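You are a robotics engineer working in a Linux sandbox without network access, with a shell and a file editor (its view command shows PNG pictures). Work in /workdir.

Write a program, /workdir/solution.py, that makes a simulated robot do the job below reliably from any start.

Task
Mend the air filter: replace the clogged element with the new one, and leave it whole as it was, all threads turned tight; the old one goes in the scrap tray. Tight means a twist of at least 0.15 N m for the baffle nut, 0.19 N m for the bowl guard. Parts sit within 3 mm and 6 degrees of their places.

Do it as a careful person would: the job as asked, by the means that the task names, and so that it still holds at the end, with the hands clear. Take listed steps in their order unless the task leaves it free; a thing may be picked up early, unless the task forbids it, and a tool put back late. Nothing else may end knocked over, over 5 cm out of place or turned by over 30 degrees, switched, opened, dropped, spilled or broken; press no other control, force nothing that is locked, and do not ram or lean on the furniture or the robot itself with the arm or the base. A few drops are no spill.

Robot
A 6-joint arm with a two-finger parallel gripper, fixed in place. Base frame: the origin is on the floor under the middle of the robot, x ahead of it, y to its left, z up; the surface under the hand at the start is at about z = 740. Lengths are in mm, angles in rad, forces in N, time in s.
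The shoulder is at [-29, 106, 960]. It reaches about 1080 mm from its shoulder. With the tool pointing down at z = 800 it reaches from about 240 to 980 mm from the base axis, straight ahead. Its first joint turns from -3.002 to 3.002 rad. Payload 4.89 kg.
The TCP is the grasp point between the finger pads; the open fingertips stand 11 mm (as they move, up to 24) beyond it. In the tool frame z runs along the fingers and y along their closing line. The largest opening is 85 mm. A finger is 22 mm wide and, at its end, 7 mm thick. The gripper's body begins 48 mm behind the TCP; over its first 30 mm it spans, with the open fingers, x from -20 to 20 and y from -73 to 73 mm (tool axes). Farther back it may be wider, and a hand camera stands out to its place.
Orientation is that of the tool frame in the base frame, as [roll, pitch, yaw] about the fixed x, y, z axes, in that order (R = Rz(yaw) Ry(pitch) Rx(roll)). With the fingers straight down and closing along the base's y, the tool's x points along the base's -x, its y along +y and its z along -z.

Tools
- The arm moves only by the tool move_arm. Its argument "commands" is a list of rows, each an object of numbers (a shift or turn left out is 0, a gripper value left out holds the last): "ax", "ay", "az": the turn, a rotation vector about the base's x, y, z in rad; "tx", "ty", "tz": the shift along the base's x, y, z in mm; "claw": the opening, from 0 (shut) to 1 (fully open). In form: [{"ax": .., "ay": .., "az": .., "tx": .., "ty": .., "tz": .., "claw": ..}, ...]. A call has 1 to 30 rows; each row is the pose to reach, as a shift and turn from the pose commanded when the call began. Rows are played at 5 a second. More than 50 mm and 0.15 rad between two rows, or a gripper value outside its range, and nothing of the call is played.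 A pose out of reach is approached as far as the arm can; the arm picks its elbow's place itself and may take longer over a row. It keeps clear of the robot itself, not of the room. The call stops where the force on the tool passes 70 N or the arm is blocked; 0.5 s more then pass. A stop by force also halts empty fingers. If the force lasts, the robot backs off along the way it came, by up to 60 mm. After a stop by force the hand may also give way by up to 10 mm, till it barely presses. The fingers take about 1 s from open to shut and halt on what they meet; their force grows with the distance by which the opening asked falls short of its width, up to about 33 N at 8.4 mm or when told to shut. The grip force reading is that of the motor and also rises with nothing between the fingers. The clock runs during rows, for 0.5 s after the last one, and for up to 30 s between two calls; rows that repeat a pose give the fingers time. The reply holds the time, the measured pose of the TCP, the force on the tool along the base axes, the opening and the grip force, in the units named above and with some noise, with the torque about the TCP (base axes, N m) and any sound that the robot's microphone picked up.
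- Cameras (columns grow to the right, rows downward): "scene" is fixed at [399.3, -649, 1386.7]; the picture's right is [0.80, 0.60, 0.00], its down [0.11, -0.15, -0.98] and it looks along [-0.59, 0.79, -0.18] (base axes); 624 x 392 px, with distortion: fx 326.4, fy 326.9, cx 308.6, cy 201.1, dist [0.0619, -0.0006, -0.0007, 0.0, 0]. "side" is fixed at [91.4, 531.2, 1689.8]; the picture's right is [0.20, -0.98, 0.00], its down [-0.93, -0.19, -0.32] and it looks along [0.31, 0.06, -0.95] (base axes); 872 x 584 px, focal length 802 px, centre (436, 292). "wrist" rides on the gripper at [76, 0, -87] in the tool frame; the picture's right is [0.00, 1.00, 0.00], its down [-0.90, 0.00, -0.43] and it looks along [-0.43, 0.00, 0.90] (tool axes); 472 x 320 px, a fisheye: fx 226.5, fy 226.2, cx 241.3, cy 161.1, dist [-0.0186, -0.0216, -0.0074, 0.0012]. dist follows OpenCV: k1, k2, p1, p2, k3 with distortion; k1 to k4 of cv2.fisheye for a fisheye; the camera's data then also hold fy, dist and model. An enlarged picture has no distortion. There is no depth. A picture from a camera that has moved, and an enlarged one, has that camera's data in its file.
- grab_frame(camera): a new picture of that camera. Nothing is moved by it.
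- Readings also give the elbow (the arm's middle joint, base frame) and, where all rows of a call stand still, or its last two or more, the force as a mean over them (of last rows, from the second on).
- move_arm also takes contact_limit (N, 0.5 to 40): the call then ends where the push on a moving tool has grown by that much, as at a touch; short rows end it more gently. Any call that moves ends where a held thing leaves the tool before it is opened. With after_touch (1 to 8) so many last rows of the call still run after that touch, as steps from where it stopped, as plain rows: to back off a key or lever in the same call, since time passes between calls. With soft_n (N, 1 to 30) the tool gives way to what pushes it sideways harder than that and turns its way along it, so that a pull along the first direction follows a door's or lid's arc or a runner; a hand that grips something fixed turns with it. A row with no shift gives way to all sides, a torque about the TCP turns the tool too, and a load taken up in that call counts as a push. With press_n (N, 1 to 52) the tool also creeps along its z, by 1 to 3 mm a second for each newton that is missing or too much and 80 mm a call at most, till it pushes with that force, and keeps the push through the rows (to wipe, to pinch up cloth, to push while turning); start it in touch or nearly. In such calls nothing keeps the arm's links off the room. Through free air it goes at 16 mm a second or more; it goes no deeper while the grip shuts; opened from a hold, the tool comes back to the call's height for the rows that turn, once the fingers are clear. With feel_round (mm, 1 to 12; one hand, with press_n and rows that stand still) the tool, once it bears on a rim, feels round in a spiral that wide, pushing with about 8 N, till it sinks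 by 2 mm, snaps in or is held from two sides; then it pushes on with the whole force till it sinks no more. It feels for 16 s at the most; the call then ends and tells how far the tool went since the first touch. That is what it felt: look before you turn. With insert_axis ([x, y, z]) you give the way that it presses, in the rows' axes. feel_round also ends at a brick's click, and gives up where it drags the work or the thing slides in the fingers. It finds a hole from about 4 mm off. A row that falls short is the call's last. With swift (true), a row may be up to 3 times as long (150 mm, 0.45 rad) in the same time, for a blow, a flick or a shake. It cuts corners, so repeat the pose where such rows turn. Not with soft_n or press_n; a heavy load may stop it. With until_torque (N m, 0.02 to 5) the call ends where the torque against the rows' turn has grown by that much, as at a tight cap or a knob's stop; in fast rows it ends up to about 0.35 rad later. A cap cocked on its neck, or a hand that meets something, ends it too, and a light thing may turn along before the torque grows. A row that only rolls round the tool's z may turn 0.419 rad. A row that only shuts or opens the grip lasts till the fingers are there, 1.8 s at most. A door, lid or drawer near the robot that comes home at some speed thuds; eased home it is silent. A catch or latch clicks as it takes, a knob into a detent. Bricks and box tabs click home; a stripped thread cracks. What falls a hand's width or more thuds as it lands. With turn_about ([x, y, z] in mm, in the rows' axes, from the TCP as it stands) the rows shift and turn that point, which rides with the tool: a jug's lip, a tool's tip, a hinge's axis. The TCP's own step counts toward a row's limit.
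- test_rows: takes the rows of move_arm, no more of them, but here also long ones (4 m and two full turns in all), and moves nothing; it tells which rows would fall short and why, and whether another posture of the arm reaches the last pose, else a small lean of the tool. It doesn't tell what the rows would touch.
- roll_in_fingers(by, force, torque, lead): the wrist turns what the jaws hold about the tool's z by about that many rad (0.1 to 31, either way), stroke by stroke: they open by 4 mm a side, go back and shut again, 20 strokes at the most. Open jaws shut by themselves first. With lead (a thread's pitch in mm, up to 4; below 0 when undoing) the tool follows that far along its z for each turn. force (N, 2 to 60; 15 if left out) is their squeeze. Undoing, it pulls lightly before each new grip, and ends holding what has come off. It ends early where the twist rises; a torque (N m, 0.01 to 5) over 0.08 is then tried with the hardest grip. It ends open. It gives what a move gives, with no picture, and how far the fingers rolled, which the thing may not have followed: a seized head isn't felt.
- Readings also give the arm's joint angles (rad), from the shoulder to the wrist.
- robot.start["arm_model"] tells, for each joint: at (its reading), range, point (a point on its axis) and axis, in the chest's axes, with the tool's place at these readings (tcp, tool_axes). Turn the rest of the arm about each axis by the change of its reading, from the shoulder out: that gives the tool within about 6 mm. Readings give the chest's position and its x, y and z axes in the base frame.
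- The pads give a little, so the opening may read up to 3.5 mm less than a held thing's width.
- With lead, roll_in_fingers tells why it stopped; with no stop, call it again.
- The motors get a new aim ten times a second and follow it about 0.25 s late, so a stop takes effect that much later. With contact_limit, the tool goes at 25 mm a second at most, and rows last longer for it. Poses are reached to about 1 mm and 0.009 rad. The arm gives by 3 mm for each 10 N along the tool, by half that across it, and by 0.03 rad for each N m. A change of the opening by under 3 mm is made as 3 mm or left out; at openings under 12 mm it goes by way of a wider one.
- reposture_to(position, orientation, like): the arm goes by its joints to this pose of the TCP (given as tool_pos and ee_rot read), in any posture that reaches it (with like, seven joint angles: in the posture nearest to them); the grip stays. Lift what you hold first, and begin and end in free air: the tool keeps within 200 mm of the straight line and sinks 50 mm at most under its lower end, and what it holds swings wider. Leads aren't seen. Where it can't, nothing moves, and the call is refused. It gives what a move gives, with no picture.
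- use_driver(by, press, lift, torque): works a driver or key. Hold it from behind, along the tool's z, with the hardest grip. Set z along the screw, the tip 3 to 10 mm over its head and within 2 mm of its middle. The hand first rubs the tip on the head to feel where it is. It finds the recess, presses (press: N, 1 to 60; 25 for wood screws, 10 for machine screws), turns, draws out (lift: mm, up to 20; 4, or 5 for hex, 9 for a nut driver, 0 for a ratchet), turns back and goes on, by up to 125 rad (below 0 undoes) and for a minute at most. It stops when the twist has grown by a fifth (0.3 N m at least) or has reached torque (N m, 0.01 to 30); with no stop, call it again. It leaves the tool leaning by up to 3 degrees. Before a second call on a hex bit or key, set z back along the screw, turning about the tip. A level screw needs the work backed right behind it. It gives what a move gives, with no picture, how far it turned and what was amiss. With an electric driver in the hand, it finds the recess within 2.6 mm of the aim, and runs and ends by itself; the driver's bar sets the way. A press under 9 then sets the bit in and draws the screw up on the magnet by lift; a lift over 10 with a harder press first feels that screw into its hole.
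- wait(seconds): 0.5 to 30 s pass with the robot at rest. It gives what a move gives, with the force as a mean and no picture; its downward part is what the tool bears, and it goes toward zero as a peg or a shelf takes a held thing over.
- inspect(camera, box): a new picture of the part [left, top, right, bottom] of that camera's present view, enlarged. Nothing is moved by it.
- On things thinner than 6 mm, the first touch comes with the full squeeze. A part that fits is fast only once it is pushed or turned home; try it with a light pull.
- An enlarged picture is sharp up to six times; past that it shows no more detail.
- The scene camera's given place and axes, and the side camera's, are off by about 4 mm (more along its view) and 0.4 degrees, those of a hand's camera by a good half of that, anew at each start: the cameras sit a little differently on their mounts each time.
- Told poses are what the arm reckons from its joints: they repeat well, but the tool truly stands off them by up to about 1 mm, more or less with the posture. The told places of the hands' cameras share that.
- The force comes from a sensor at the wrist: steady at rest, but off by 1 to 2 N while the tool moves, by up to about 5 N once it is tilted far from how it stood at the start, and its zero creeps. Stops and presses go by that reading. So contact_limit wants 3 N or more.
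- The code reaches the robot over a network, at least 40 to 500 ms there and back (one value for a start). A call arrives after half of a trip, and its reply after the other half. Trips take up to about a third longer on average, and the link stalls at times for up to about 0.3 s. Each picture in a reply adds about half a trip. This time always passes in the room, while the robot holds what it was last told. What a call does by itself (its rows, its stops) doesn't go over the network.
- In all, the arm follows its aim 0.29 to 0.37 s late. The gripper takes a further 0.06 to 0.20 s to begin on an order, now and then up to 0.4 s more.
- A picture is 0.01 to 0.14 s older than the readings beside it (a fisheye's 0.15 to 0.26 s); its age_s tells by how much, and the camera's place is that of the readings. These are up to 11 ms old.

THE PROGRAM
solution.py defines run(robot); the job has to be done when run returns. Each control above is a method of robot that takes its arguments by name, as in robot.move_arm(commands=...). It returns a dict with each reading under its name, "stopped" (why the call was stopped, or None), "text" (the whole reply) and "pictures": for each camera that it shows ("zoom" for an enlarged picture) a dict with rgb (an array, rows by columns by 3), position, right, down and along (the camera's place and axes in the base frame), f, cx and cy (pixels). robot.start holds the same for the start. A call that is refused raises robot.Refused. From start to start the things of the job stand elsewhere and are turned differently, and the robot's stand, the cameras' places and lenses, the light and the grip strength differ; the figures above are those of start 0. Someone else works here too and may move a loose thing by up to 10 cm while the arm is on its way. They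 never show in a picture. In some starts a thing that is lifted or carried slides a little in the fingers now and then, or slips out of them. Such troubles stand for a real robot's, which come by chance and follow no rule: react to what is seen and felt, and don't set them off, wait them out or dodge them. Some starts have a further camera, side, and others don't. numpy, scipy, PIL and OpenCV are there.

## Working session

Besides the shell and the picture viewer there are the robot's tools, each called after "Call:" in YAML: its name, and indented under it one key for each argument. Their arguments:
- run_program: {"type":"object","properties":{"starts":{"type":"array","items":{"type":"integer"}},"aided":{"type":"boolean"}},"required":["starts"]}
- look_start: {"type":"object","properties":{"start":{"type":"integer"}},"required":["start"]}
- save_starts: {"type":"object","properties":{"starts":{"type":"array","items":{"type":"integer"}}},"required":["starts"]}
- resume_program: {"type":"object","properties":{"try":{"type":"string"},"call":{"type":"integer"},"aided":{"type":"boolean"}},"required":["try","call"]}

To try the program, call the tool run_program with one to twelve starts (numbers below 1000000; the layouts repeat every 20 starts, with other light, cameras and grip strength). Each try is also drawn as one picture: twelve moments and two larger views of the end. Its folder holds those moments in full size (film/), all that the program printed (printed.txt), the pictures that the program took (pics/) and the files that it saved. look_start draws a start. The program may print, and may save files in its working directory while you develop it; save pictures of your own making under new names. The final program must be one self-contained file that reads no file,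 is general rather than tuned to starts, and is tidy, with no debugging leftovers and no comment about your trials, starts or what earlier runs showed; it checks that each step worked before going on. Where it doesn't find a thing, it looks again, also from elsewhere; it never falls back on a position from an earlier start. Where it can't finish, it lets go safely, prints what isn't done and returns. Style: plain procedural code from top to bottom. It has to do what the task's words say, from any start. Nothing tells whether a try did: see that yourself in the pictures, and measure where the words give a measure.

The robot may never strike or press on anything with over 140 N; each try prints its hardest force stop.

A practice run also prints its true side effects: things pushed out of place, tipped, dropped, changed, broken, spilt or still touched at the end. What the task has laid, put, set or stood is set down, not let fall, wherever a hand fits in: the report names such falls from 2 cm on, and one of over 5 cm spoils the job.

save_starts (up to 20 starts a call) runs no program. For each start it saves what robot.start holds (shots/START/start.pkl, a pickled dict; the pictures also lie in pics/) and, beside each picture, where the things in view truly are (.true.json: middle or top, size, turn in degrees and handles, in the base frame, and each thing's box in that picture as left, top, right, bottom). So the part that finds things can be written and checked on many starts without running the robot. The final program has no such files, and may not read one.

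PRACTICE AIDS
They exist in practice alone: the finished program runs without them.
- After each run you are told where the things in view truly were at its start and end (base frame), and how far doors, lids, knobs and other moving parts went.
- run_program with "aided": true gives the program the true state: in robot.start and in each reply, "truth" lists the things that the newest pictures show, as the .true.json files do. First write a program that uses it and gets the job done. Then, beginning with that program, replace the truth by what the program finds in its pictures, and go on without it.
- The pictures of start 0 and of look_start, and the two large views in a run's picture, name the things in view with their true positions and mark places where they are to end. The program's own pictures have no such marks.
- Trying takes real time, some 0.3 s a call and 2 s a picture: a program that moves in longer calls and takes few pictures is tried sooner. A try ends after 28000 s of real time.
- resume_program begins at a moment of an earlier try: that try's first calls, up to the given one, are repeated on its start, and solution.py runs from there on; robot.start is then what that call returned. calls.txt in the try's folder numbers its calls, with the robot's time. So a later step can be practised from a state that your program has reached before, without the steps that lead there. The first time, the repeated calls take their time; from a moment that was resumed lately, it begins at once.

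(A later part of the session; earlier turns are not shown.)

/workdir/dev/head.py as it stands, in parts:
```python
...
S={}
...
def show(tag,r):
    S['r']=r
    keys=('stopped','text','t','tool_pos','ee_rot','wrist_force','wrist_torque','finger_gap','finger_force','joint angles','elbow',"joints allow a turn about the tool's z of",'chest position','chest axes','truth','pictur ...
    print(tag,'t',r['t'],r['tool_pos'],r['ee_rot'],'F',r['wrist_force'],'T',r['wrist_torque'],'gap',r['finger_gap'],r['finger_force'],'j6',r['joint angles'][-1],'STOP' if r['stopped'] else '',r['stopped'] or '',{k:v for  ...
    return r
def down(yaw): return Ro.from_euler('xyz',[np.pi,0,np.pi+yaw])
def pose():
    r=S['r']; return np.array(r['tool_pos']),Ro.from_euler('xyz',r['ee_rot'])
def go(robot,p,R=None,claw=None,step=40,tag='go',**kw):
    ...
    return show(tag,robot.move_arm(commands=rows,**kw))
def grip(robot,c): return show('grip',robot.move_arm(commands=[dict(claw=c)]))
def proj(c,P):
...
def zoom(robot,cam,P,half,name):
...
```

Call:
run_program:
  starts: [4]
  aided: true

```text
start 4: the program ran to its end; ended at 113 s after 21 calls; force stops 0; side effects: filter guard is still touched; picture: runs/003_start4/film.png
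truly, at the start (base frame, mm): swirl ring middle [407.0, 730.0, 788.0], turned -90.0 degrees; new element middle [486.0, 753.0, 757.0], turned 125.0 degrees; filter bowl middle [407.0, 730.0, 822.0], turned -90.0 degrees; bowl guard middle [407.0, 730.0, 817.0], turned -90.0 degrees; clogged element middle [407.0, 730.0, 809.0], turned -90.0 degrees; filter scrap top [438.0, 596.0, 744.0], turned -77.0 degrees; scrap tray middle [438.0, 596.0, 755.0], turned -77.0 degrees
truly, at the end (base frame, mm): swirl ring middle [407.0, 730.0, 788.0], turned -90.0 degrees; new element middle [486.0, 753.0, 757.0], turned 125.0 degrees; filter bowl middle [407.0, 730.0, 822.0], turned -90.0 degrees; baffle nut middle [407.0, 730.0, 834.0], turned -90.0 degrees; bowl guard middle [407.0, 730.0, 828.0], turned -89.0 degrees; clogged element middle [407.0, 730.0, 809.0], turned -90.0 degrees; filter scrap top [438.0, 596.0, 744.0], turned -77.0 degrees; scrap tray middle [438.0, 596.0, 755.0], turned -77.0 degrees; air filter leaflet middle [701.0, 725.0, 873.0], turned -87.0 degrees; solenoid coil middle [427.0, 1013.0, 754.0], turned -90.0 degrees; solenoid coil middle [502.0, 1013.0, 754.0], turned -90.0 degrees; silencer middle [632.0, 1108.0, 769.0], turned -90.0 degrees
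{'mean force': [-0.1, -0.61, 0.63]}
     swirl ring [407.0, 730.0, 788.0] -90.0 0
     new element [486.0, 753.0, 757.0] 125.0 0
     filter bowl [407.0, 730.0, 822.0] -90.0 0
     baffle nut [407.0, 730.0, 834.0] -90.0 0
     bowl guard [407.0, 730.0, 817.0] -90.0 0
     clogged element [407.0, 730.0, 809.0] -90.0 0
     swirl ring [407.0, 730.0, 788.0] -90.0 0
     new element [486.0, 753.0, 757.0] 125.0 0
     filter bowl [407.0, 730.0, 822.0] -90.0 0
     baffle nut [407.0, 730.0, 834.0] -90.0 0
     bowl guard [407.0, 730.0, 817.0] -90.0 0
     clogged element [407.0, 730.0, 809.0] -90.0 0
roll t 44.3 [407.7, 729.2, 852.2] [-3.133, -0.003, -0.009] F [-0.1, -0.1, 0.4] T [0.01, -0.04, -0.01] gap 70.0 0.0 j6 -2.175   {'mean force': [-0.18, -0.3, 0.31], 'fingers rolled': -6.283, 'strokes': 4}
t: 44.3
tool_pos: [407.7, 729.2, 852.2]
ee_rot: [-3.133, -0.003, -0.009]
wrist_force: [-0.1, -0.1, 0.4]
mean force: [-0.18, -0.3, 0.31]
wrist_torque: [0.01, -0.04, -0.01]
finger_gap: 70.0
finger_force: 0.0
joint angles: [0.958, 0.88, 0.0, 1.051, 1.941, 1.569, -2.175]
elbow: [241.9, 272.0, 1231.0]
chest position: [0.2, -0.0, 959.9]
chest axes: [[1.0, 0.0, 0.0], [0.0, 1.0, 0.0], [0.0, 0.0, 1.0]]
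fingers rolled: -6.283
strokes: 4
     swirl ring [407.0, 730.0, 788.0] -90.0 0
     new element [486.0, 753.0, 757.0] 125.0 0
     filter bowl [407.0, 730.0, 822.0] -90.0 0
     baffle nut [407.0, 730.0, 834.0] -90.0 0
     bowl guard [407.0, 730.0, 819.0] -90.0 0
     clogged element [407.0, 730.0, 809.0] -90.0 0
roll t 80.2 [407.5, 729.2, 854.9] [3.138, 0.014, -0.01] F [-0.1, 0.0, 0.2] T [-0.02, -0.03, -0.03] gap 70.0 0.1 j6 -2.175   {'mean force': [-0.13, -0.22, 0.22], 'fingers rolled': -6.283, 'strokes': 3}
     swirl ring [407.0, 730.0, 788.0] -90.0 0
     new element [486.0, 753.0, 757.0] 125.0 0
     filter bowl [407.0, 730.0, 822.0] -90.0 0
     baffle nut [407.0, 730.0, 834.0] -90.0 0
     bowl guard [407.0, 730.0, 821.0] -90.0 0
     clogged element [407.0, 730.0, 809.0] -90.0 0
roll t 113.2 [408.1, 729.5, 862.1] [3.123, 0.01, -0.016] F [-0.3, -0.5, -0.3] T [0.05, -0.08, 0.0] gap 47.2 40.5 j6 -2.166 STOP it has come off its thread and is still held {'fingers rolled': -6.283, 'strokes': 3}
     swirl ring [407.0, 730.0, 788.0] -90.0 0
     new element [486.0, 753.0, 757.0] 125.0 0
     filter bowl [407.0, 730.0, 822.0] -90.0 0
     baffle nut [407.0, 730.0, 834.0] -90.0 0
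     bowl guard [407.0, 730.0, 828.0] -89.0 0
     clogged element [407.0, 730.0, 809.0] -90.0 0
```

```bash
cd /workdir; grep -v '^     ' runs/003_start4/printed.txt | head -12; cat > dev/mont.py <<'E'
import sys,cv2,numpy as np,os
# usage: mont.py out ncols height files...
out,nc,H=sys.argv[1],int(sys.argv[2]),int(sys.argv[3]); ims=[]
for f in sys.argv[4:]:
    i=cv2.imread(f)
    if i is None: continue
    s=H/i.shape[0]; i=cv2.resize(i,None,fx=s,fy=s,interpolation=cv2.INTER_AREA if s<1 else cv2.INTER_CUBIC)
    cv2.putText(i,os.path.basename(f)[:-4],(4,16),0,0.55,(0,255,255),2); ims.append(i)
rows=[np.hstack([i[:H] for i in ims[k:k+nc]]) for k in range(0,len(ims),nc)]
W=max(r.shape[1] for r in rows)
cv2.imwrite(out,np.vstack([np.pad(r,((0,0),(0,W-r.shape[1]),(0,0))) for r in rows]))
E
cd runs/003_start4; python3 ../../dev/mont.py ../../view/m.png 3 400 l1.png l2.png l3.png a.png d.png c.png e0.png e2.png
```

```text
s t 0.0 [291.2, 538.9, 1095.2] [3.14, 0.0, 3.142] F [0.0, 0.0, 0.0] T [0.0, 0.0, 0.0] gap 85.2 0.0 j6 0.935   {}
go t 2.6 [407.0, 729.6, 929.9] [-3.14, -0.002, -3.141] F [0.0, -0.4, -0.1] T [0.07, -0.04, 0.01] gap 85.2 0.2 j6 0.96   {}
go t 3.4 [406.8, 730.7, 929.5] [3.14, 0.0, 3.142] F [0.1, -0.4, 0.3] T [0.06, 0.0, 0.0] gap 85.2 0.1 j6 0.962   {}
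go t 5.2 [407.1, 730.1, 850.5] [3.14, 0.0, 3.142] F [0.1, -0.2, 0.7] T [0.02, -0.01, 0.01] gap 85.2 0.1 j6 0.96   {}
go t 6.2 [407.4, 730.0, 850.0] [3.14, 0.0, 3.142] F [-0.1, -0.6, 0.4] T [0.09, -0.05, 0.0] gap 85.2 0.1 j6 0.96   {}
grip t 8.8 [407.2, 729.3, 849.9] [3.141, 0.0, 3.142] F [-0.1, -0.5, 0.7] T [0.05, -0.02, 0.02] gap 47.2 19.5 j6 0.96   {'mean force': [-0.1, -0.61, 0.63]}
roll t 44.3 [407.7, 729.2, 852.2] [-3.133, -0.003, -0.009] F [-0.1, -0.1, 0.4] T [0.01, -0.04, -0.01] gap 70.0 0.0 j6 -2.175   {'mean force': [-0.18, -0.3, 0.31], 'fingers rolled': -6.283, 'strokes': 4}
t: 44.3
tool_pos: [407.7, 729.2, 852.2]
ee_rot: [-3.133, -0.003, -0.009]
wrist_force: [-0.1, -0.1, 0.4]
mean force: [-0.18, -0.3, 0.31]
```

View /workdir/view/m.png

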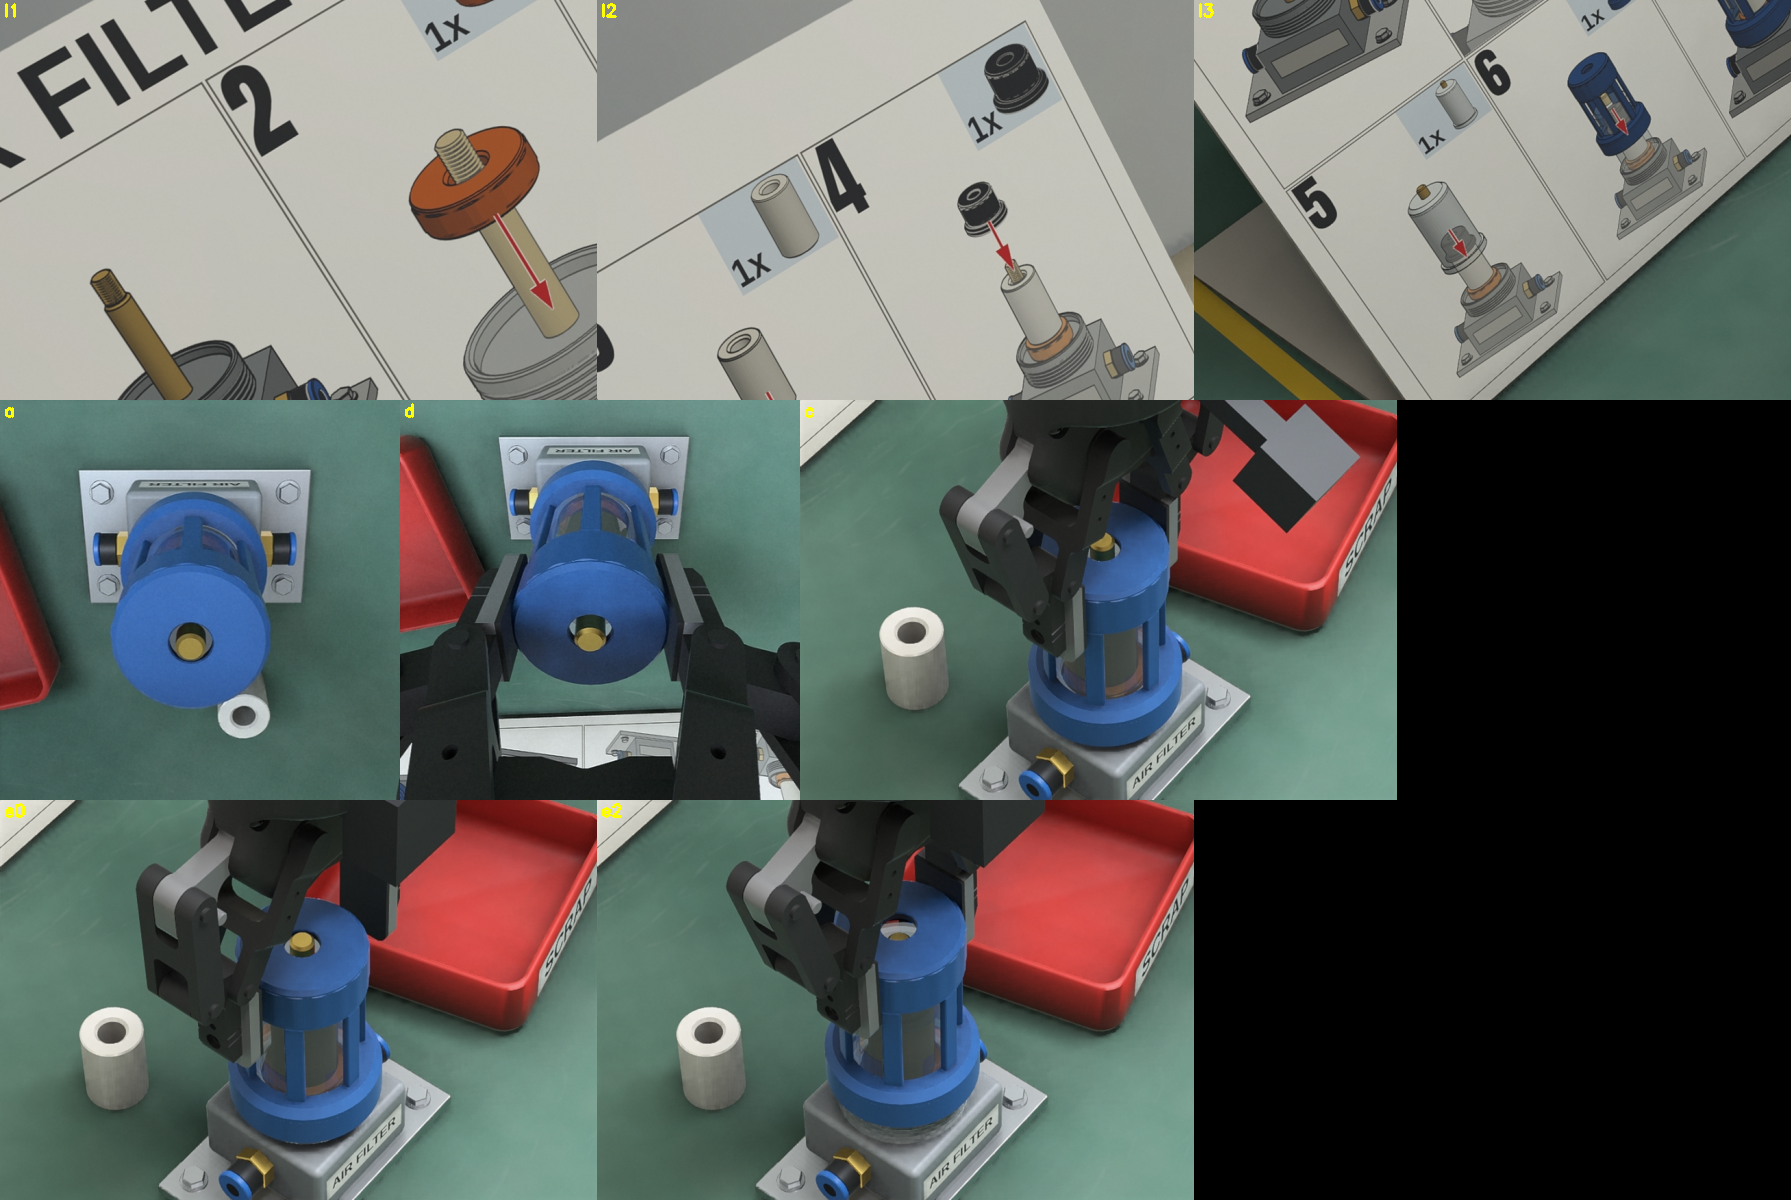

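```bash
cd /workdir; cat dev/head.py > solution.py; cat >> solution.py <<'E'
def yawnow():
    p,R=pose(); x=R.as_matrix()[:,0]; return np.arctan2(-x[1],-x[0])
def run(robot):
    show('s',robot.start)
    X,Y=407,730
    y=yawnow()
    go(robot,[X,Y,866],down(y))
    go(robot,[X,Y,900],down(y),step=5)
    go(robot,[X,Y,950],down(y),step=10)
    zoom(robot,'side',[X,Y,860],90,'a')
    go(robot,[X,Y,950],down(np.pi/2 if y>0 else -np.pi/2))
    print('yaw',y)
    go(robot,[X-130,Y+100,950],down(0))
    zoom(robot,'wrist',[X-130,Y+100,930],100,'b')
    go(robot,[X-130,Y+100,825],down(0))
    go(robot,[X-130,Y+100,805],down(0),step=3,contact_limit=4)
    grip(robot,1)
    go(robot,[X-130,Y+100,930],down(0))
    zoom(robot,'wrist',[X-130,Y+100,790],70,'c')
    go(robot,[X,Y,930],down(0))
    zoom(robot,'wrist',[X,Y,830],70,'d')
    zoom(robot,'side',[X,Y,810],55,'e')
    go(robot,[X,Y,848],down(0),step=20,claw=.8)
    grip(robot,.38)
    zoom(robot,'wrist',[X,Y,830],100,'f')
    go(robot,[X,Y,890],down(0),step=5)
    go(robot,[X,Y,940],down(0),step=10)
    zoom(robot,'side',[X,Y,850],80,'g')
    go(robot,[X-150,Y,940],down(0))
    go(robot,[X-150,Y,815],down(0))
    go(robot,[X-150,Y,795],down(0),step=3,contact_limit=4)
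    grip(robot,.8)
    go(robot,[X-150,Y,900],down(0))
    zoom(robot,'wrist',[X-150,Y,780],70,'h')
    go(robot,[X,Y,900],down(0))
    zoom(robot,'wrist',[X,Y,820],60,'i')
    zoom(robot,'side',[X,Y,810],50,'j')
    go(robot,[X,Y,853],down(0),step=20,claw=.5)
    grip(robot,.15)
    zoom(robot,'side',[X,Y,820],50,'k')
    zoom(robot,'wrist',[X,Y,830],70,'l')
    for k in range(8):
        r=show('roll',robot.roll_in_fingers(by=-6.28,force=30,lead=-1.25)); 
        zoom(robot,'side',[X,Y,830],50,'m%d'%k)
        if r['stopped']: break
E
```

```text
(no output)
```

Call:
resume_program:
  try: "003_start4"
  call: 20
  aided: true

```text
start 4: the program ran to its end; ended at 368 s after 56 calls; force stops 0; side effects: filter baffle is still touched; picture: runs/004_start4/film.png
truly, at the start (base frame, mm): swirl ring middle [407.0, 730.0, 788.0], turned -90.0 degrees; new element middle [486.0, 753.0, 757.0], turned 125.0 degrees; filter bowl middle [407.0, 730.0, 822.0], turned -90.0 degrees; bowl guard middle [407.0, 730.0, 817.0], turned -90.0 degrees; clogged element middle [407.0, 730.0, 809.0], turned -90.0 degrees; filter scrap top [438.0, 596.0, 744.0], turned -77.0 degrees; scrap tray middle [438.0, 596.0, 755.0], turned -77.0 degrees
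truly, at the end (base frame, mm): swirl ring middle [407.0, 730.0, 788.0], turned -90.0 degrees; new element middle [486.0, 753.0, 757.0], turned 125.0 degrees; filter bowl middle [258.0, 731.0, 778.0], turned -89.0 degrees; baffle nut middle [407.0, 730.0, 845.0], turned 118.0 degrees; bowl guard middle [276.0, 829.0, 779.0], turned 92.0 degrees; clogged element middle [407.0, 730.0, 809.0], turned -90.0 degrees; filter scrap top [438.0, 596.0, 744.0], turned -77.0 degrees; scrap tray middle [438.0, 596.0, 755.0], turned -77.0 degrees; air filter leaflet middle [701.0, 725.0, 873.0], turned -87.0 degrees; solenoid coil middle [427.0, 1013.0, 754.0], turned -90.0 degrees; solenoid coil middle [502.0, 1013.0, 754.0], turned -90.0 degrees; silencer middle [632.0, 1108.0, 769.0], turned -90.0 degrees
92.0 0
     clogged element [407.0, 730.0, 809.0] -90.0 0
roll t 249.2 [407.3, 729.2, 858.0] [-3.14, -0.003, -0.002] F [-0.2, 0.1, -0.1] T [-0.01, -0.06, -0.01] gap 35.6 0.0 j6 -2.18   {'mean force': [-0.36, -0.21, 0.03], 'fingers rolled': -6.283, 'strokes': 3}
     swirl ring [407.0, 730.0, 788.0] -90.0 0
     new element [486.0, 753.0, 757.0] 125.0 0
     filter bowl [258.0, 731.0, 778.0] -89.0 0
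     baffle nut [407.0, 730.0, 837.0] -90.0 0
     bowl guard [276.0, 829.0, 779.0] 92.0 0
     clogged element [407.0, 730.0, 809.0] -90.0 0
roll t 283.4 [407.2, 729.1, 859.2] [-3.133, -0.002, -0.007] F [0.1, -0.3, -0.3] T [0.06, -0.02, -0.01] gap 35.6 0.1 j6 -2.176   {'mean force': [-0.07, -0.43, -0.11], 'fingers rolled': -6.283, 'strokes': 3}
     swirl ring [407.0, 730.0, 788.0] -90.0 0
     new element [486.0, 753.0, 757.0] 125.0 0
     filter bowl [258.0, 731.0, 778.0] -89.0 0
     baffle nut [407.0, 730.0, 838.0] -91.0 0
     bowl guard [276.0, 829.0, 779.0] 92.0 0
     clogged element [407.0, 730.0, 809.0] -90.0 0
roll t 316.8 [407.5, 729.3, 860.7] [-3.14, 0.009, -0.005] F [-0.3, -0.5, -0.3] T [0.06, -0.07, 0.0] gap 35.6 0.0 j6 -2.178   {'mean force': [0.06, -0.62, -0.28], 'fingers rolled': -6.283, 'strokes': 3}
     swirl ring [407.0, 730.0, 788.0] -90.0 0
     new element [486.0, 753.0, 757.0] 125.0 0
     filter bowl [258.0, 731.0, 778.0] -89.0 0
     baffle nut [407.0, 730.0, 839.0] -91.0 0
     bowl guard [276.0, 829.0, 779.0] 92.0 0
     clogged element [407.0, 730.0, 809.0] -90.0 0
roll t 350.4 [408.1, 729.3, 861.5] [3.133, 0.007, -0.018] F [-0.1, -0.4, -0.2] T [0.05, -0.04, 0.01] gap 35.6 0.0 j6 -2.164   {'mean force': [-0.23, -0.26, -0.25], 'fingers rolled': -6.283, 'strokes': 3}
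     swirl ring [407.0, 730.0, 788.0] -90.0 0
     new element [486.0, 753.0, 757.0] 125.0 0
     filter bowl [258.0, 731.0, 778.0] -89.0 0
     baffle nut [407.0, 730.0, 840.0] -92.0 0
     bowl guard [276.0, 829.0, 779.0] 92.0 0
     clogged element [407.0, 730.0, 809.0] -90.0 0
roll t 368.3 [407.6, 728.8, 867.4] [-3.14, 0.009, 0.501] F [-0.3, -0.4, -0.4] T [0.05, -0.07, -0.01] gap 24.0 41.4 j6 -2.684 STOP it has come off its thread and is still held {'fingers rolled': -3.665, 'strokes': 2}
     swirl ring [407.0, 730.0, 788.0] -90.0 0
     new element [486.0, 753.0, 757.0] 125.0 0
     filter bowl [258.0, 731.0, 778.0] -89.0 0
     baffle nut [407.0, 730.0, 845.0] 118.0 1
     bowl guard [276.0, 829.0, 779.0] 92.0 0
     clogged element [407.0, 730.0, 809.0] -90.0 0
```

```bash
cd /workdir; grep -v '^     ' runs/004_start4/printed.txt | cut -c1-230| head -28; cd runs/004_start4; python3 ../../dev/mont.py ../../view/m.png 4 380 b.png c.png d.png e.png f.png h.png i.png j.png l.png k.png m6.png
```

```text
s t 113.2 [407.9, 729.4, 862.2] [3.122, 0.01, -0.016] F [-0.3, -0.5, -0.3] T [0.05, -0.08, 0.0] gap 47.2 40.7 j6 -2.166 STOP it has come off its thread and is still held {'fingers rolled': -6.283, 'strokes': 3}
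go t 114.1 [406.9, 729.7, 865.7] [3.141, 0.004, -0.016] F [-0.2, -0.4, -0.7] T [0.05, -0.04, 0.0] gap 47.2 39.7 j6 -2.166   {}
go t 116.2 [407.7, 730.5, 900.6] [3.141, 0.004, -0.016] F [0.2, -0.3, -0.4] T [0.05, 0.02, -0.01] gap 47.2 39.8 j6 -2.166   {}
go t 117.8 [406.4, 730.1, 950.0] [-3.141, -0.009, -0.015] F [-0.1, -0.1, -0.9] T [0.03, -0.04, -0.01] gap 47.2 40.1 j6 -2.162   {}
go t 121.2 [406.7, 729.8, 949.0] [-3.14, -0.002, -1.569] F [-0.2, -0.6, -0.2] T [0.08, -0.06, 0.01] gap 47.2 39.9 j6 -0.611   {}
yaw 3.125592653589793
go t 124.3 [277.3, 830.1, 950.6] [-3.14, 0.002, 3.141] F [0.2, -0.6, -0.4] T [0.07, 0.0, -0.01] gap 47.2 39.8 j6 1.159   {}
go t 126.0 [277.2, 829.9, 825.1] [3.141, 0.004, -3.14] F [-0.5, -0.4, 0.4] T [0.04, -0.08, 0.01] gap 47.2 40.2 j6 1.157   {}
go t 127.9 [277.1, 829.5, 813.3] [3.141, 0.004, -3.14] F [-0.1, -0.3, 1.3] T [0.08, -0.08, 0.03] gap 47.2 39.9 j6 1.157 STOP stopped in row 7: the force on the tool changed by as much as was asked; the commanded pose now lies on t
grip t 129.4 [277.0, 829.5, 813.3] [3.141, 0.004, -3.14] F [0.0, -0.6, 0.9] T [0.09, -0.04, 0.03] gap 85.2 0.1 j6 1.157   {'mean force': [-0.15, -0.54, 0.92]}
go t 130.7 [276.6, 830.6, 929.7] [3.136, -0.004, 3.135] F [-0.2, -0.5, -0.4] T [0.06, -0.06, 0.0] gap 85.2 0.0 j6 1.164   {}
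go t 132.6 [407.5, 729.9, 930.4] [3.14, -0.002, -3.14] F [-0.5, -0.2, 0.0] T [0.02, -0.09, 0.0] gap 85.2 0.0 j6 0.956   {}
go t 134.8 [407.3, 730.0, 848.0] [3.142, 0.0, -3.14] F [-0.1, -0.4, 0.3] T [0.05, -0.04, 0.01] gap 68.0 0.1 j6 0.958   {}
grip t 137.0 [407.3, 729.9, 848.0] [3.142, 0.0, -3.14] F [-0.6, -0.3, 0.8] T [0.03, -0.08, 0.01] gap 39.2 31.7 j6 0.958   {'mean force': [-0.35, -0.37, 0.77]}
go t 139.8 [406.8, 729.8, 890.0] [3.142, 0.0, -3.14] F [-0.2, -0.7, -0.8] T [0.1, -0.05, -0.02] gap 39.2 31.5 j6 0.958   {}
go t 141.7 [406.7, 730.0, 940.3] [3.142, 0.0, -3.14] F [-0.5, -0.5, -0.7] T [0.06, -0.08, -0.01] gap 39.2 31.0 j6 0.958   {}
go t 143.3 [256.3, 730.1, 939.3] [-3.136, -0.002, 3.134] F [0.1, 0.0, 0.1] T [0.02, 0.0, 0.0] gap 39.2 31.9 j6 1.136   {}
go t 144.8 [257.9, 730.2, 815.2] [3.14, 0.004, -3.14] F [-0.5, -0.3, 0.1] T [0.04, -0.1, 0.02] gap 39.2 31.4 j6 1.127   {}
go t 146.6 [257.8, 730.1, 804.2] [3.14, 0.004, -3.14] F [0.2, -0.3, 1.4] T [0.04, 0.02, 0.01] gap 39.2 31.3 j6 1.127 STOP stopped in row 6: the force on the tool changed by as much as was asked; the commanded pose now lies on the 
grip t 148.1 [257.8, 730.1, 804.2] [3.14, 0.004, -3.14] F [0.1, -0.4, 0.9] T [0.07, -0.02, 0.01] gap 68.0 0.2 j6 1.127   {'mean force': [-0.05, -0.37, 0.73]}
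go t 149.3 [256.5, 730.1, 899.7] [-3.14, -0.002, -3.14] F [-0.1, -0.3, -0.2] T [0.02, -0.03, 0.01] gap 68.0 0.1 j6 1.127   {}
go t 151.9 [406.6, 730.6, 900.2] [-3.138, -0.002, -3.14] F [-0.4, -0.6, -0.1] T [0.08, -0.08, 0.0] gap 68.0 0.1 j6 0.96   {}
go t 154.5 [407.6, 729.7, 852.6] [3.14, 0.002, -3.14] F [0.1, 0.0, 0.8] T [-0.01, -0.01, 0.01] gap 43.2 0.0 j6 0.958   {}
grip t 155.9 [408.1, 729.1, 855.1] [3.14, 0.004, -3.14] F [-0.3, -1.0, 4.5] T [0.01, -0.03, 0.0] gap 24.0 39.4 j6 0.958   {'mean force': [-0.07, -0.58, 2.82]}
roll t 181.6 [407.2, 729.4, 856.0] [-3.141, 0.003, 0.004] F [-0.5, -0.5, 0.2] T [0.06, -0.1, 0.02] gap 35.6 0.1 j6 -2.187   {'mean force': [-0.29, -0.25, 0.0], 'fingers rolled': -6.283, 'strokes': 3}
roll t 215.2 [407.2, 729.4, 856.9] [3.136, 0.0, 0.004] F [-0.4, -0.4, -0.1] T [0.07, -0.09, 0.0] gap 35.6 0.0 j6 -2.183   {'mean force': [-0.28, -0.21, -0.03], 'fingers rolled': -6.283, 'strokes': 3}
roll t 249.2 [407.3, 729.2, 858.0] [-3.14, -0.003, -0.002] F [-0.2, 0.1, -0.1] T [-0.01, -0.06, -0.01] gap 35.6 0.0 j6 -2.18   {'mean force': [-0.36, -0.21, 0.03], 'fingers rolled': -6.283, 'strokes': 3}
roll t 283.4 [407.2, 729.1, 859.2] [-3.133, -0.002, -0.007] F [0.1, -0.3, -0.3] T [0.06, -0.02, -0.01] gap 35.6 0.1 j6 -2.176   {'mean force': [-0.07, -0.43, -0.11], 'fingers rolled': -6.283, 'strokes': 3}
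```

View /workdir/view/m.png

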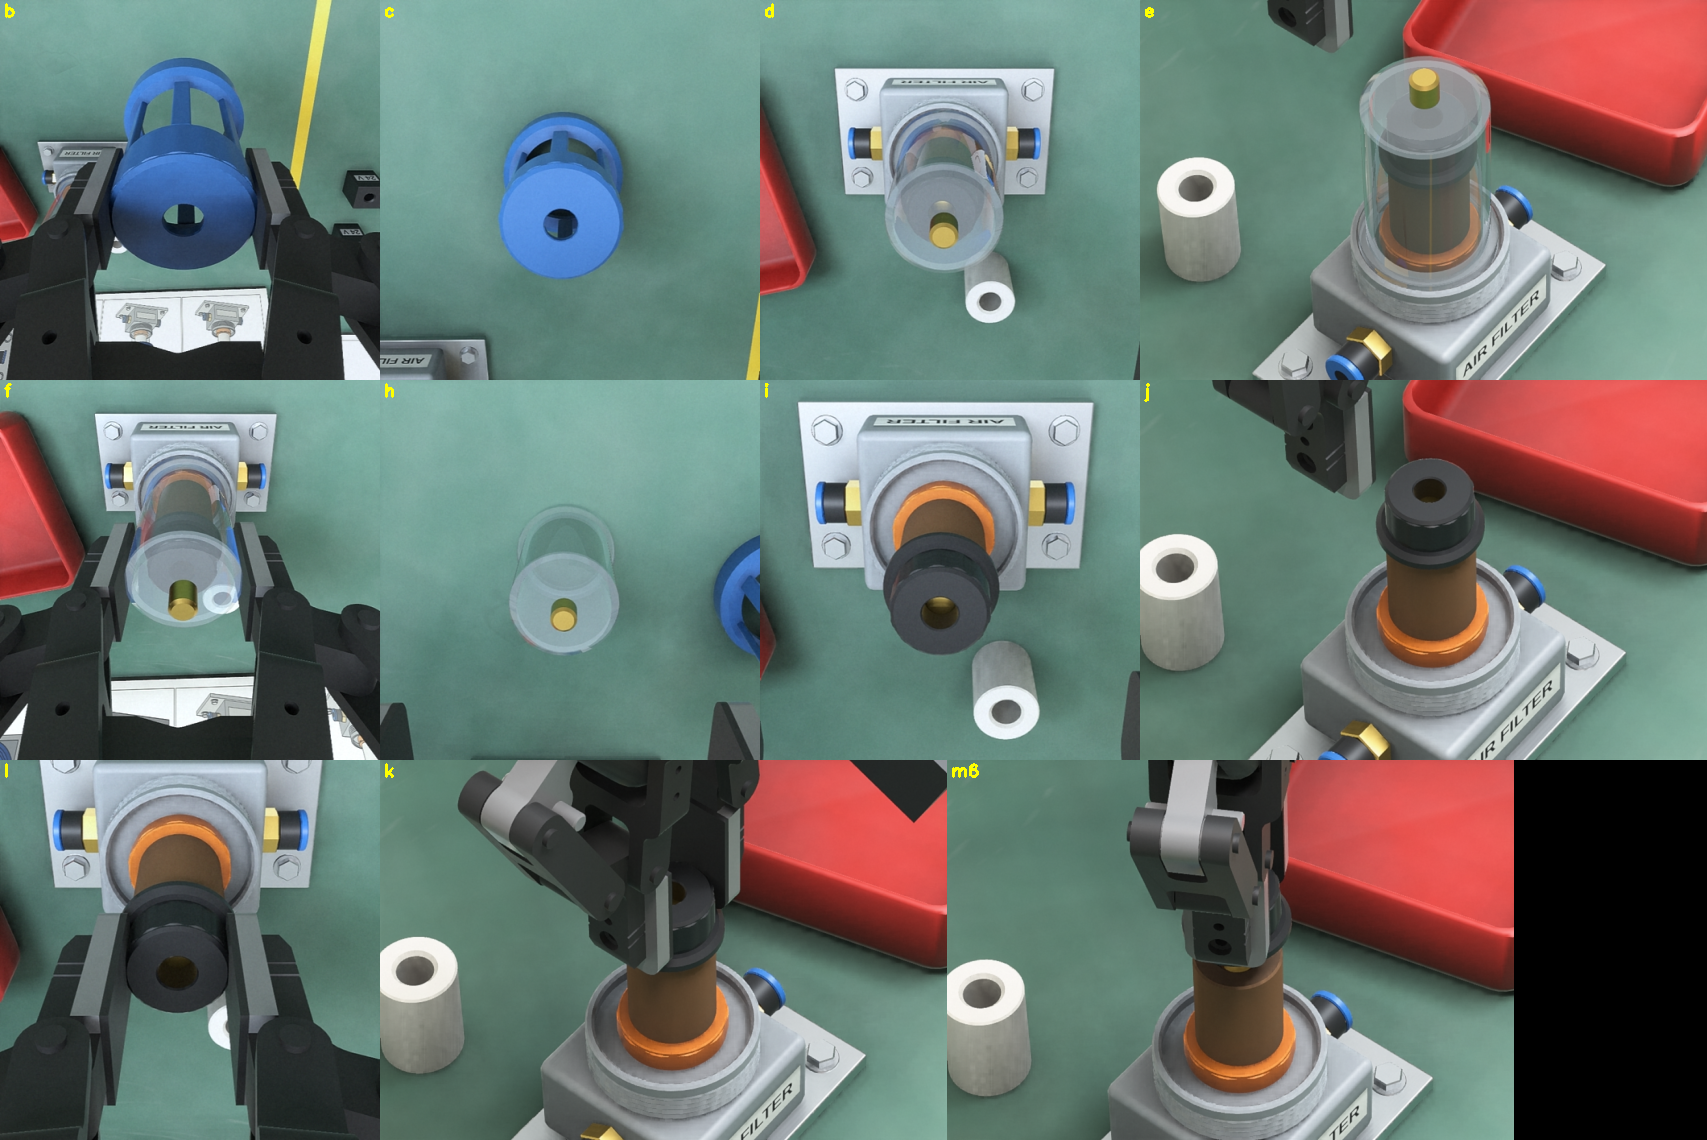

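```bash
cd /workdir; tail -5 runs/004_start4/calls.txt; grep -o 'STOP stopped in row 7.*' runs/004_start4/printed.txt; cat >> dev/head.py <<'E'
def yawnow():
    p,R=pose(); x=R.as_matrix()[:,0]; return np.arctan2(-x[1],-x[0])
E
cat dev/head.py > solution.py; cat >> solution.py <<'E'
def run(robot):
    show('s',robot.start)
    X,Y=407,730
    y=yawnow()
    go(robot,[X,Y,900],down(y),step=10)
    go(robot,[X,Y,900],down(-np.pi/2)) if y<0 else go(robot,[X,Y,900],down(np.pi/2))
    go(robot,[X,Y+130,900],down(0))
    zoom(robot,'wrist',[X,Y+130,880],60,'a')
    go(robot,[X,Y+130,785],down(0))
    go(robot,[X,Y+130,760],down(0),step=3,contact_limit=4)
    grip(robot,.5)
    go(robot,[X,Y+130,860],down(0))
    zoom(robot,'wrist',[X,Y+130,750],50,'b')
    go(robot,[X,Y+130,900],down(0))
    go(robot,[X,Y,900],down(0))
    zoom(robot,'wrist',[X,Y,820],50,'c')
    go(robot,[X,Y,828],down(0),step=20)
    grip(robot,.2)
    go(robot,[X,Y,885],down(0),step=5)
    zoom(robot,'side',[X,Y,820],50,'d')
    zoom(robot,'wrist',[X,Y,850],70,'e')
    go(robot,[438,596,885],down(0))
    go(robot,[438,596,795],down(0))
    go(robot,[438,596,770],down(0),step=3,contact_limit=4)
    grip(robot,.5)
    go(robot,[438,596,900],down(0))
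    zoom(robot,'wrist',[438,596,760],70,'f')
    go(robot,[X,Y,900],down(0))
    zoom(robot,'wrist',[X,Y,820],50,'g')
    go(robot,[486,753,900],down(0))
    go(robot,[486,753,776],down(0),step=20)
    grip(robot,.2)
    go(robot,[486,753,900],down(0))
    go(robot,[X,Y,885],down(0))
    zoom(robot,'wrist',[X,Y,850],70,'h')
    go(robot,[X,Y,820],down(0),step=3,contact_limit=4)
    zoom(robot,'side',[X,Y,820],50,'i')
    grip(robot,.5)
    go(robot,[X,Y,900],down(0))
    zoom(robot,'wrist',[X,Y,820],50,'j')
    go(robot,[X,Y+130,900],down(0))
    go(robot,[X,Y+130,770.5],down(0),step=20)
    grip(robot,.15)
    go(robot,[X,Y+130,900],down(0))
    go(robot,[X,Y,880],down(0))
    go(robot,[X,Y,855],down(0),step=2,contact_limit=4)
    zoom(robot,'side',[X,Y,820],50,'k')
    for k in range(4):
        r=show('roll',robot.roll_in_fingers(by=15,force=15,lead=1.0,torque=0.2)); 
        zoom(robot,'side',[X,Y,830],50,'m%d'%k)
        if r['stopped']: print(r['text']); break
E
```

```text
72 316.9 s inspect
73 350.4 s roll_in_fingers
74 350.5 s inspect
75 368.3 s roll_in_fingers
76 368.4 s inspect
STOP stopped in row 7: the force on the tool changed by as much as was asked; the commanded pose now lies on the row's line, as far along as the tool got {'stopped in row 7': "the force on the tool changed by as much as was asked; the commanded pose now lies on the row's line, as far along as the tool got"}
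```

Call:
resume_program:
  try: "004_start4"
  call: 75
  aided: true

```text
start 4: the program crashed; ended at 373 s after 7 calls; force stops 0; side effects: filter baffle is still touched; picture: runs/005_start4/film.png
truly, at the start (base frame, mm): swirl ring middle [407.0, 730.0, 788.0], turned -90.0 degrees; new element middle [486.0, 753.0, 757.0], turned 125.0 degrees; filter bowl middle [407.0, 730.0, 822.0], turned -90.0 degrees; bowl guard middle [407.0, 730.0, 817.0], turned -90.0 degrees; clogged element middle [407.0, 730.0, 809.0], turned -90.0 degrees; filter scrap top [438.0, 596.0, 744.0], turned -77.0 degrees; scrap tray middle [438.0, 596.0, 755.0], turned -77.0 degrees
truly, at the end (base frame, mm): swirl ring middle [407.0, 730.0, 788.0], turned -90.0 degrees; new element middle [486.0, 753.0, 757.0], turned 125.0 degrees; filter bowl middle [258.0, 731.0, 778.0], turned -89.0 degrees; baffle nut middle [404.0, 734.0, 878.0], turned 116.0 degrees; bowl guard middle [276.0, 829.0, 779.0], turned 92.0 degrees; clogged element middle [407.0, 730.0, 809.0], turned -90.0 degrees; filter scrap top [438.0, 596.0, 744.0], turned -77.0 degrees; scrap tray middle [438.0, 596.0, 755.0], turned -77.0 degrees; air filter leaflet middle [701.0, 725.0, 873.0], turned -87.0 degrees; solenoid coil middle [427.0, 1013.0, 754.0], turned -90.0 degrees; solenoid coil middle [502.0, 1013.0, 754.0], turned -90.0 degrees
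s t 368.3 [407.5, 729.0, 867.6] [-3.14, 0.008, 0.501] F [-0.3, -0.4, -0.4] T [0.05, -0.07, -0.01] gap 24.0 41.4 j6 -2.684 STOP it has come off its thread and is still held {'fingers rolled': -3.665, 'strokes': 2}
go t 369.8 [407.2, 730.0, 899.6] [-3.138, 0.0, 0.501] F [0.4, -0.6, -0.7] T [0.08, 0.02, -0.03] gap 22.4 40.4 j6 -2.683   {}
go t 371.3 [405.2, 731.3, 899.7] [3.138, -0.004, 0.885] F [-0.2, -1.0, -0.2] T [0.13, -0.05, 0.01] gap 22.4 41.0 j6 -3.063   {'out of reach, approached as far as the arm can': 'row 4 (row 4: joint 6 at its end (1 is at the shoulder); short by 2.0 mm and 0.157 rad)'}
go t 372.2 [404.3, 731.9, 900.0] [3.129, -0.002, 0.885] F [0.2, -1.1, -0.2] T [0.17, 0.0, 0.0] gap 22.4 41.2 j6 -3.058   {'out of reach, approached as far as the arm can': 'row 1 (row 1: joint 6 at its end (1 is at the shoulder); short by 7.0 mm and 0.14 rad)'}
     swirl ring [407.0, 730.0, 788.0] -90.0 0
     new element [486.0, 753.0, 757.0] 125.0 0
     filter bowl [258.0, 731.0, 778.0] -89.0 0
     baffle nut [405.0, 733.0, 878.0] 116.0 1
     bowl guard [276.0, 829.0, 779.0] 92.0 0
     clogged element [407.0, 730.0, 809.0] -90.0 0
go t 373.3 [403.5, 732.8, 899.7] [3.129, -0.002, 0.885] F [-0.1, -1.1, -0.1] T [0.17, -0.03, 0.0] gap 22.4 40.5 j6 -3.058   {'out of reach, approached as far as the arm can': 'row 1 (row 1: joint 6 at its end (1 is at the shoulder); short by 9.0 mm and 0.14 rad)'}
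Traceback (most recent call last):
  File "solution.py", line 52, in run
    go(robot,[X,Y+130,760],down(0),step=3,contact_limit=4)
    ~~^^^^^^^^^^^^^^^^^^^^^^^^^^^^^^^^^^^^^^^^^^^^^^^^^^^^
  File "solution.py", line 23, in go
    return show(tag,robot.move_arm(commands=rows,**kw))
                    ~~~~~~~~~~~~~~^^^^^^^^^^^^^^^^^^^^
Refused: the rows must be a list of 1 to 30 entries
```

```bash
cd /workdir; python3 - <<'E'
s=open('dev/head.py').read()
a=s.index('def go('); b=s.index('def grip(')
s=s[:a]+'''def yawnow():
    p,R=pose(); x=R.as_matrix()[:,0]; y=np.arctan2(-x[1],-x[0]); j=S['r']['joint angles']
    return y+2*np.pi*round((j[0]-j[6]-y)/2/np.pi)
def go(robot,p,yaw=None,claw=None,step=40,tag='go',**kw):
    p0,R0=pose(); y0=yawnow()
    if yaw is None: yaw=y0
    d=np.array(p,float)-p0
    n=int(max(1,np.ceil(np.linalg.norm(d)/step),np.ceil(abs(yaw-y0)/.12)))
    n=min(n,30)
    rows=[]
    for i in range(1,n+1):
        a=(down(y0+(yaw-y0)*i/n)*R0.inv()).as_rotvec()
        row=dict(zip(('tx','ty','tz','ax','ay','az'),map(float,np.r_[d*i/n,a])))
        if claw is not None: row['claw']=claw
        rows.append(row)
    return show(tag,robot.move_arm(commands=rows,**kw))
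'''+s[b:s.index('def yawnow')]
open('dev/head.py','w').write(s)
t=open('solution.py').read(); t=t[t.index('def run('):]
t=t.replace('down(0)','0').replace('down(y)','y').replace('    go(robot,[X,Y,900],down(-np.pi/2)) if y<0 else go(robot,[X,Y,900],down(np.pi/2))\n','    go(robot,[X,Y,900],1.5)\n')
open('solution.py','w').write(s+t)
E
```

```text
(no output)
```

Call:
resume_program:
  try: "004_start4"
  call: 75
  aided: true

```text
start 4: the program ran to its end; ended at 599 s after 58 calls; force stops 0; side effects: none; picture: runs/006_start4/film.png
truly, at the start (base frame, mm): swirl ring middle [407.0, 730.0, 788.0], turned -90.0 degrees; new element middle [486.0, 753.0, 757.0], turned 125.0 degrees; filter bowl middle [407.0, 730.0, 822.0], turned -90.0 degrees; bowl guard middle [407.0, 730.0, 817.0], turned -90.0 degrees; clogged element middle [407.0, 730.0, 809.0], turned -90.0 degrees; filter scrap top [438.0, 596.0, 744.0], turned -77.0 degrees; scrap tray middle [438.0, 596.0, 755.0], turned -77.0 degrees
truly, at the end (base frame, mm): swirl ring middle [407.0, 730.0, 788.0], turned -90.0 degrees; new element middle [408.0, 731.0, 809.0], turned 124.0 degrees; filter bowl middle [258.0, 731.0, 778.0], turned -89.0 degrees; baffle nut middle [407.0, 730.0, 834.0], turned 138.0 degrees; bowl guard middle [276.0, 829.0, 779.0], turned 92.0 degrees; clogged element middle [438.0, 596.0, 761.0], turned -89.0 degrees; filter scrap top [438.0, 596.0, 744.0], turned -77.0 degrees; scrap tray middle [438.0, 596.0, 755.0], turned -77.0 degrees; air filter leaflet middle [701.0, 725.0, 873.0], turned -87.0 degrees; solenoid coil middle [427.0, 1013.0, 754.0], turned -90.0 degrees; solenoid coil middle [502.0, 1013.0, 754.0], turned -90.0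 degrees; silencer middle [632.0, 1108.0, 769.0], turned -90.0 degrees
mmanded pose now lies on the row's line, as far along as the tool got {'stopped in row 11': "the force on the tool changed by as much as was asked; the commanded pose now lies on the row's line, as far along as the tool got"}
     swirl ring [407.0, 730.0, 788.0] -90.0 0
     new element [407.0, 731.0, 809.0] 124.0 0
     filter bowl [258.0, 731.0, 778.0] -89.0 0
     baffle nut [404.0, 731.0, 843.0] -92.0 0
     bowl guard [276.0, 829.0, 779.0] 92.0 0
     clogged element [438.0, 596.0, 761.0] -89.0 0
roll t 490.2 [407.8, 729.3, 863.0] [3.128, -0.01, -2.442] F [-0.1, -0.8, 0.4] T [0.1, -0.02, -0.02] gap 35.6 0.0 j6 0.255   {'mean force': [-0.13, -0.62, 0.07], 'fingers rolled': 14.992, 'strokes': 7}
     swirl ring [407.0, 730.0, 788.0] -90.0 0
     new element [407.0, 731.0, 809.0] 124.0 0
     filter bowl [258.0, 731.0, 778.0] -89.0 0
     baffle nut [407.0, 730.0, 838.0] 124.0 0
     bowl guard [276.0, 829.0, 779.0] 92.0 0
     clogged element [438.0, 596.0, 761.0] -89.0 0
roll t 543.6 [407.2, 729.0, 861.9] [3.142, -0.004, 1.405] F [-0.6, -0.6, 0.2] T [0.07, -0.1, -0.01] gap 36.4 0.2 j6 2.697   {'mean force': [-0.58, -0.56, 0.0], 'fingers rolled': 14.992, 'strokes': 6}
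     swirl ring [407.0, 730.0, 788.0] -90.0 0
     new element [407.0, 731.0, 809.0] 124.0 0
     filter bowl [258.0, 731.0, 778.0] -89.0 0
     baffle nut [407.0, 730.0, 835.0] -19.0 0
     bowl guard [276.0, 829.0, 779.0] 92.0 0
     clogged element [438.0, 596.0, 761.0] -89.0 0
roll t 599.3 [407.3, 729.0, 861.2] [3.129, 0.002, -1.876] F [-0.5, -0.9, -0.1] T [0.12, -0.1, 0.0] gap 35.2 0.1 j6 -0.309 STOP the twist at the wrist rose to the torque asked for {'mean force': [-0.38, -0.47, -0.1], 'fingers rolled': 9.442, 'strokes': 6}
     swirl ring [407.0, 730.0, 788.0] -90.0 0
     new element [408.0, 731.0, 809.0] 124.0 0
     filter bowl [258.0, 731.0, 778.0] -89.0 0
     baffle nut [407.0, 730.0, 834.0] 138.0 0
     bowl guard [276.0, 829.0, 779.0] 92.0 0
     clogged element [438.0, 596.0, 761.0] -89.0 0
t: 599.3
tool_pos: [407.3, 729.0, 861.2]
ee_rot: [3.129, 0.002, -1.876]
wrist_force: [-0.5, -0.9, -0.1]
mean force: [-0.38, -0.47, -0.1]
wrist_torque: [0.12, -0.1, 0.0]
finger_gap: 35.2
finger_force: 0.1
joint angles: [0.955, 0.874, 0.0, 1.033, 1.906, 1.559, -0.309]
elbow: [242.8, 270.2, 1233.0]
chest position: [0.2, -0.0, 959.9]
chest axes: [[1.0, 0.0, 0.0], [0.0, 1.0, 0.0], [0.0, 0.0, 1.0]]
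fingers rolled: 9.442
strokes: 6
stopped: the twist at the wrist rose to the torque asked for
```

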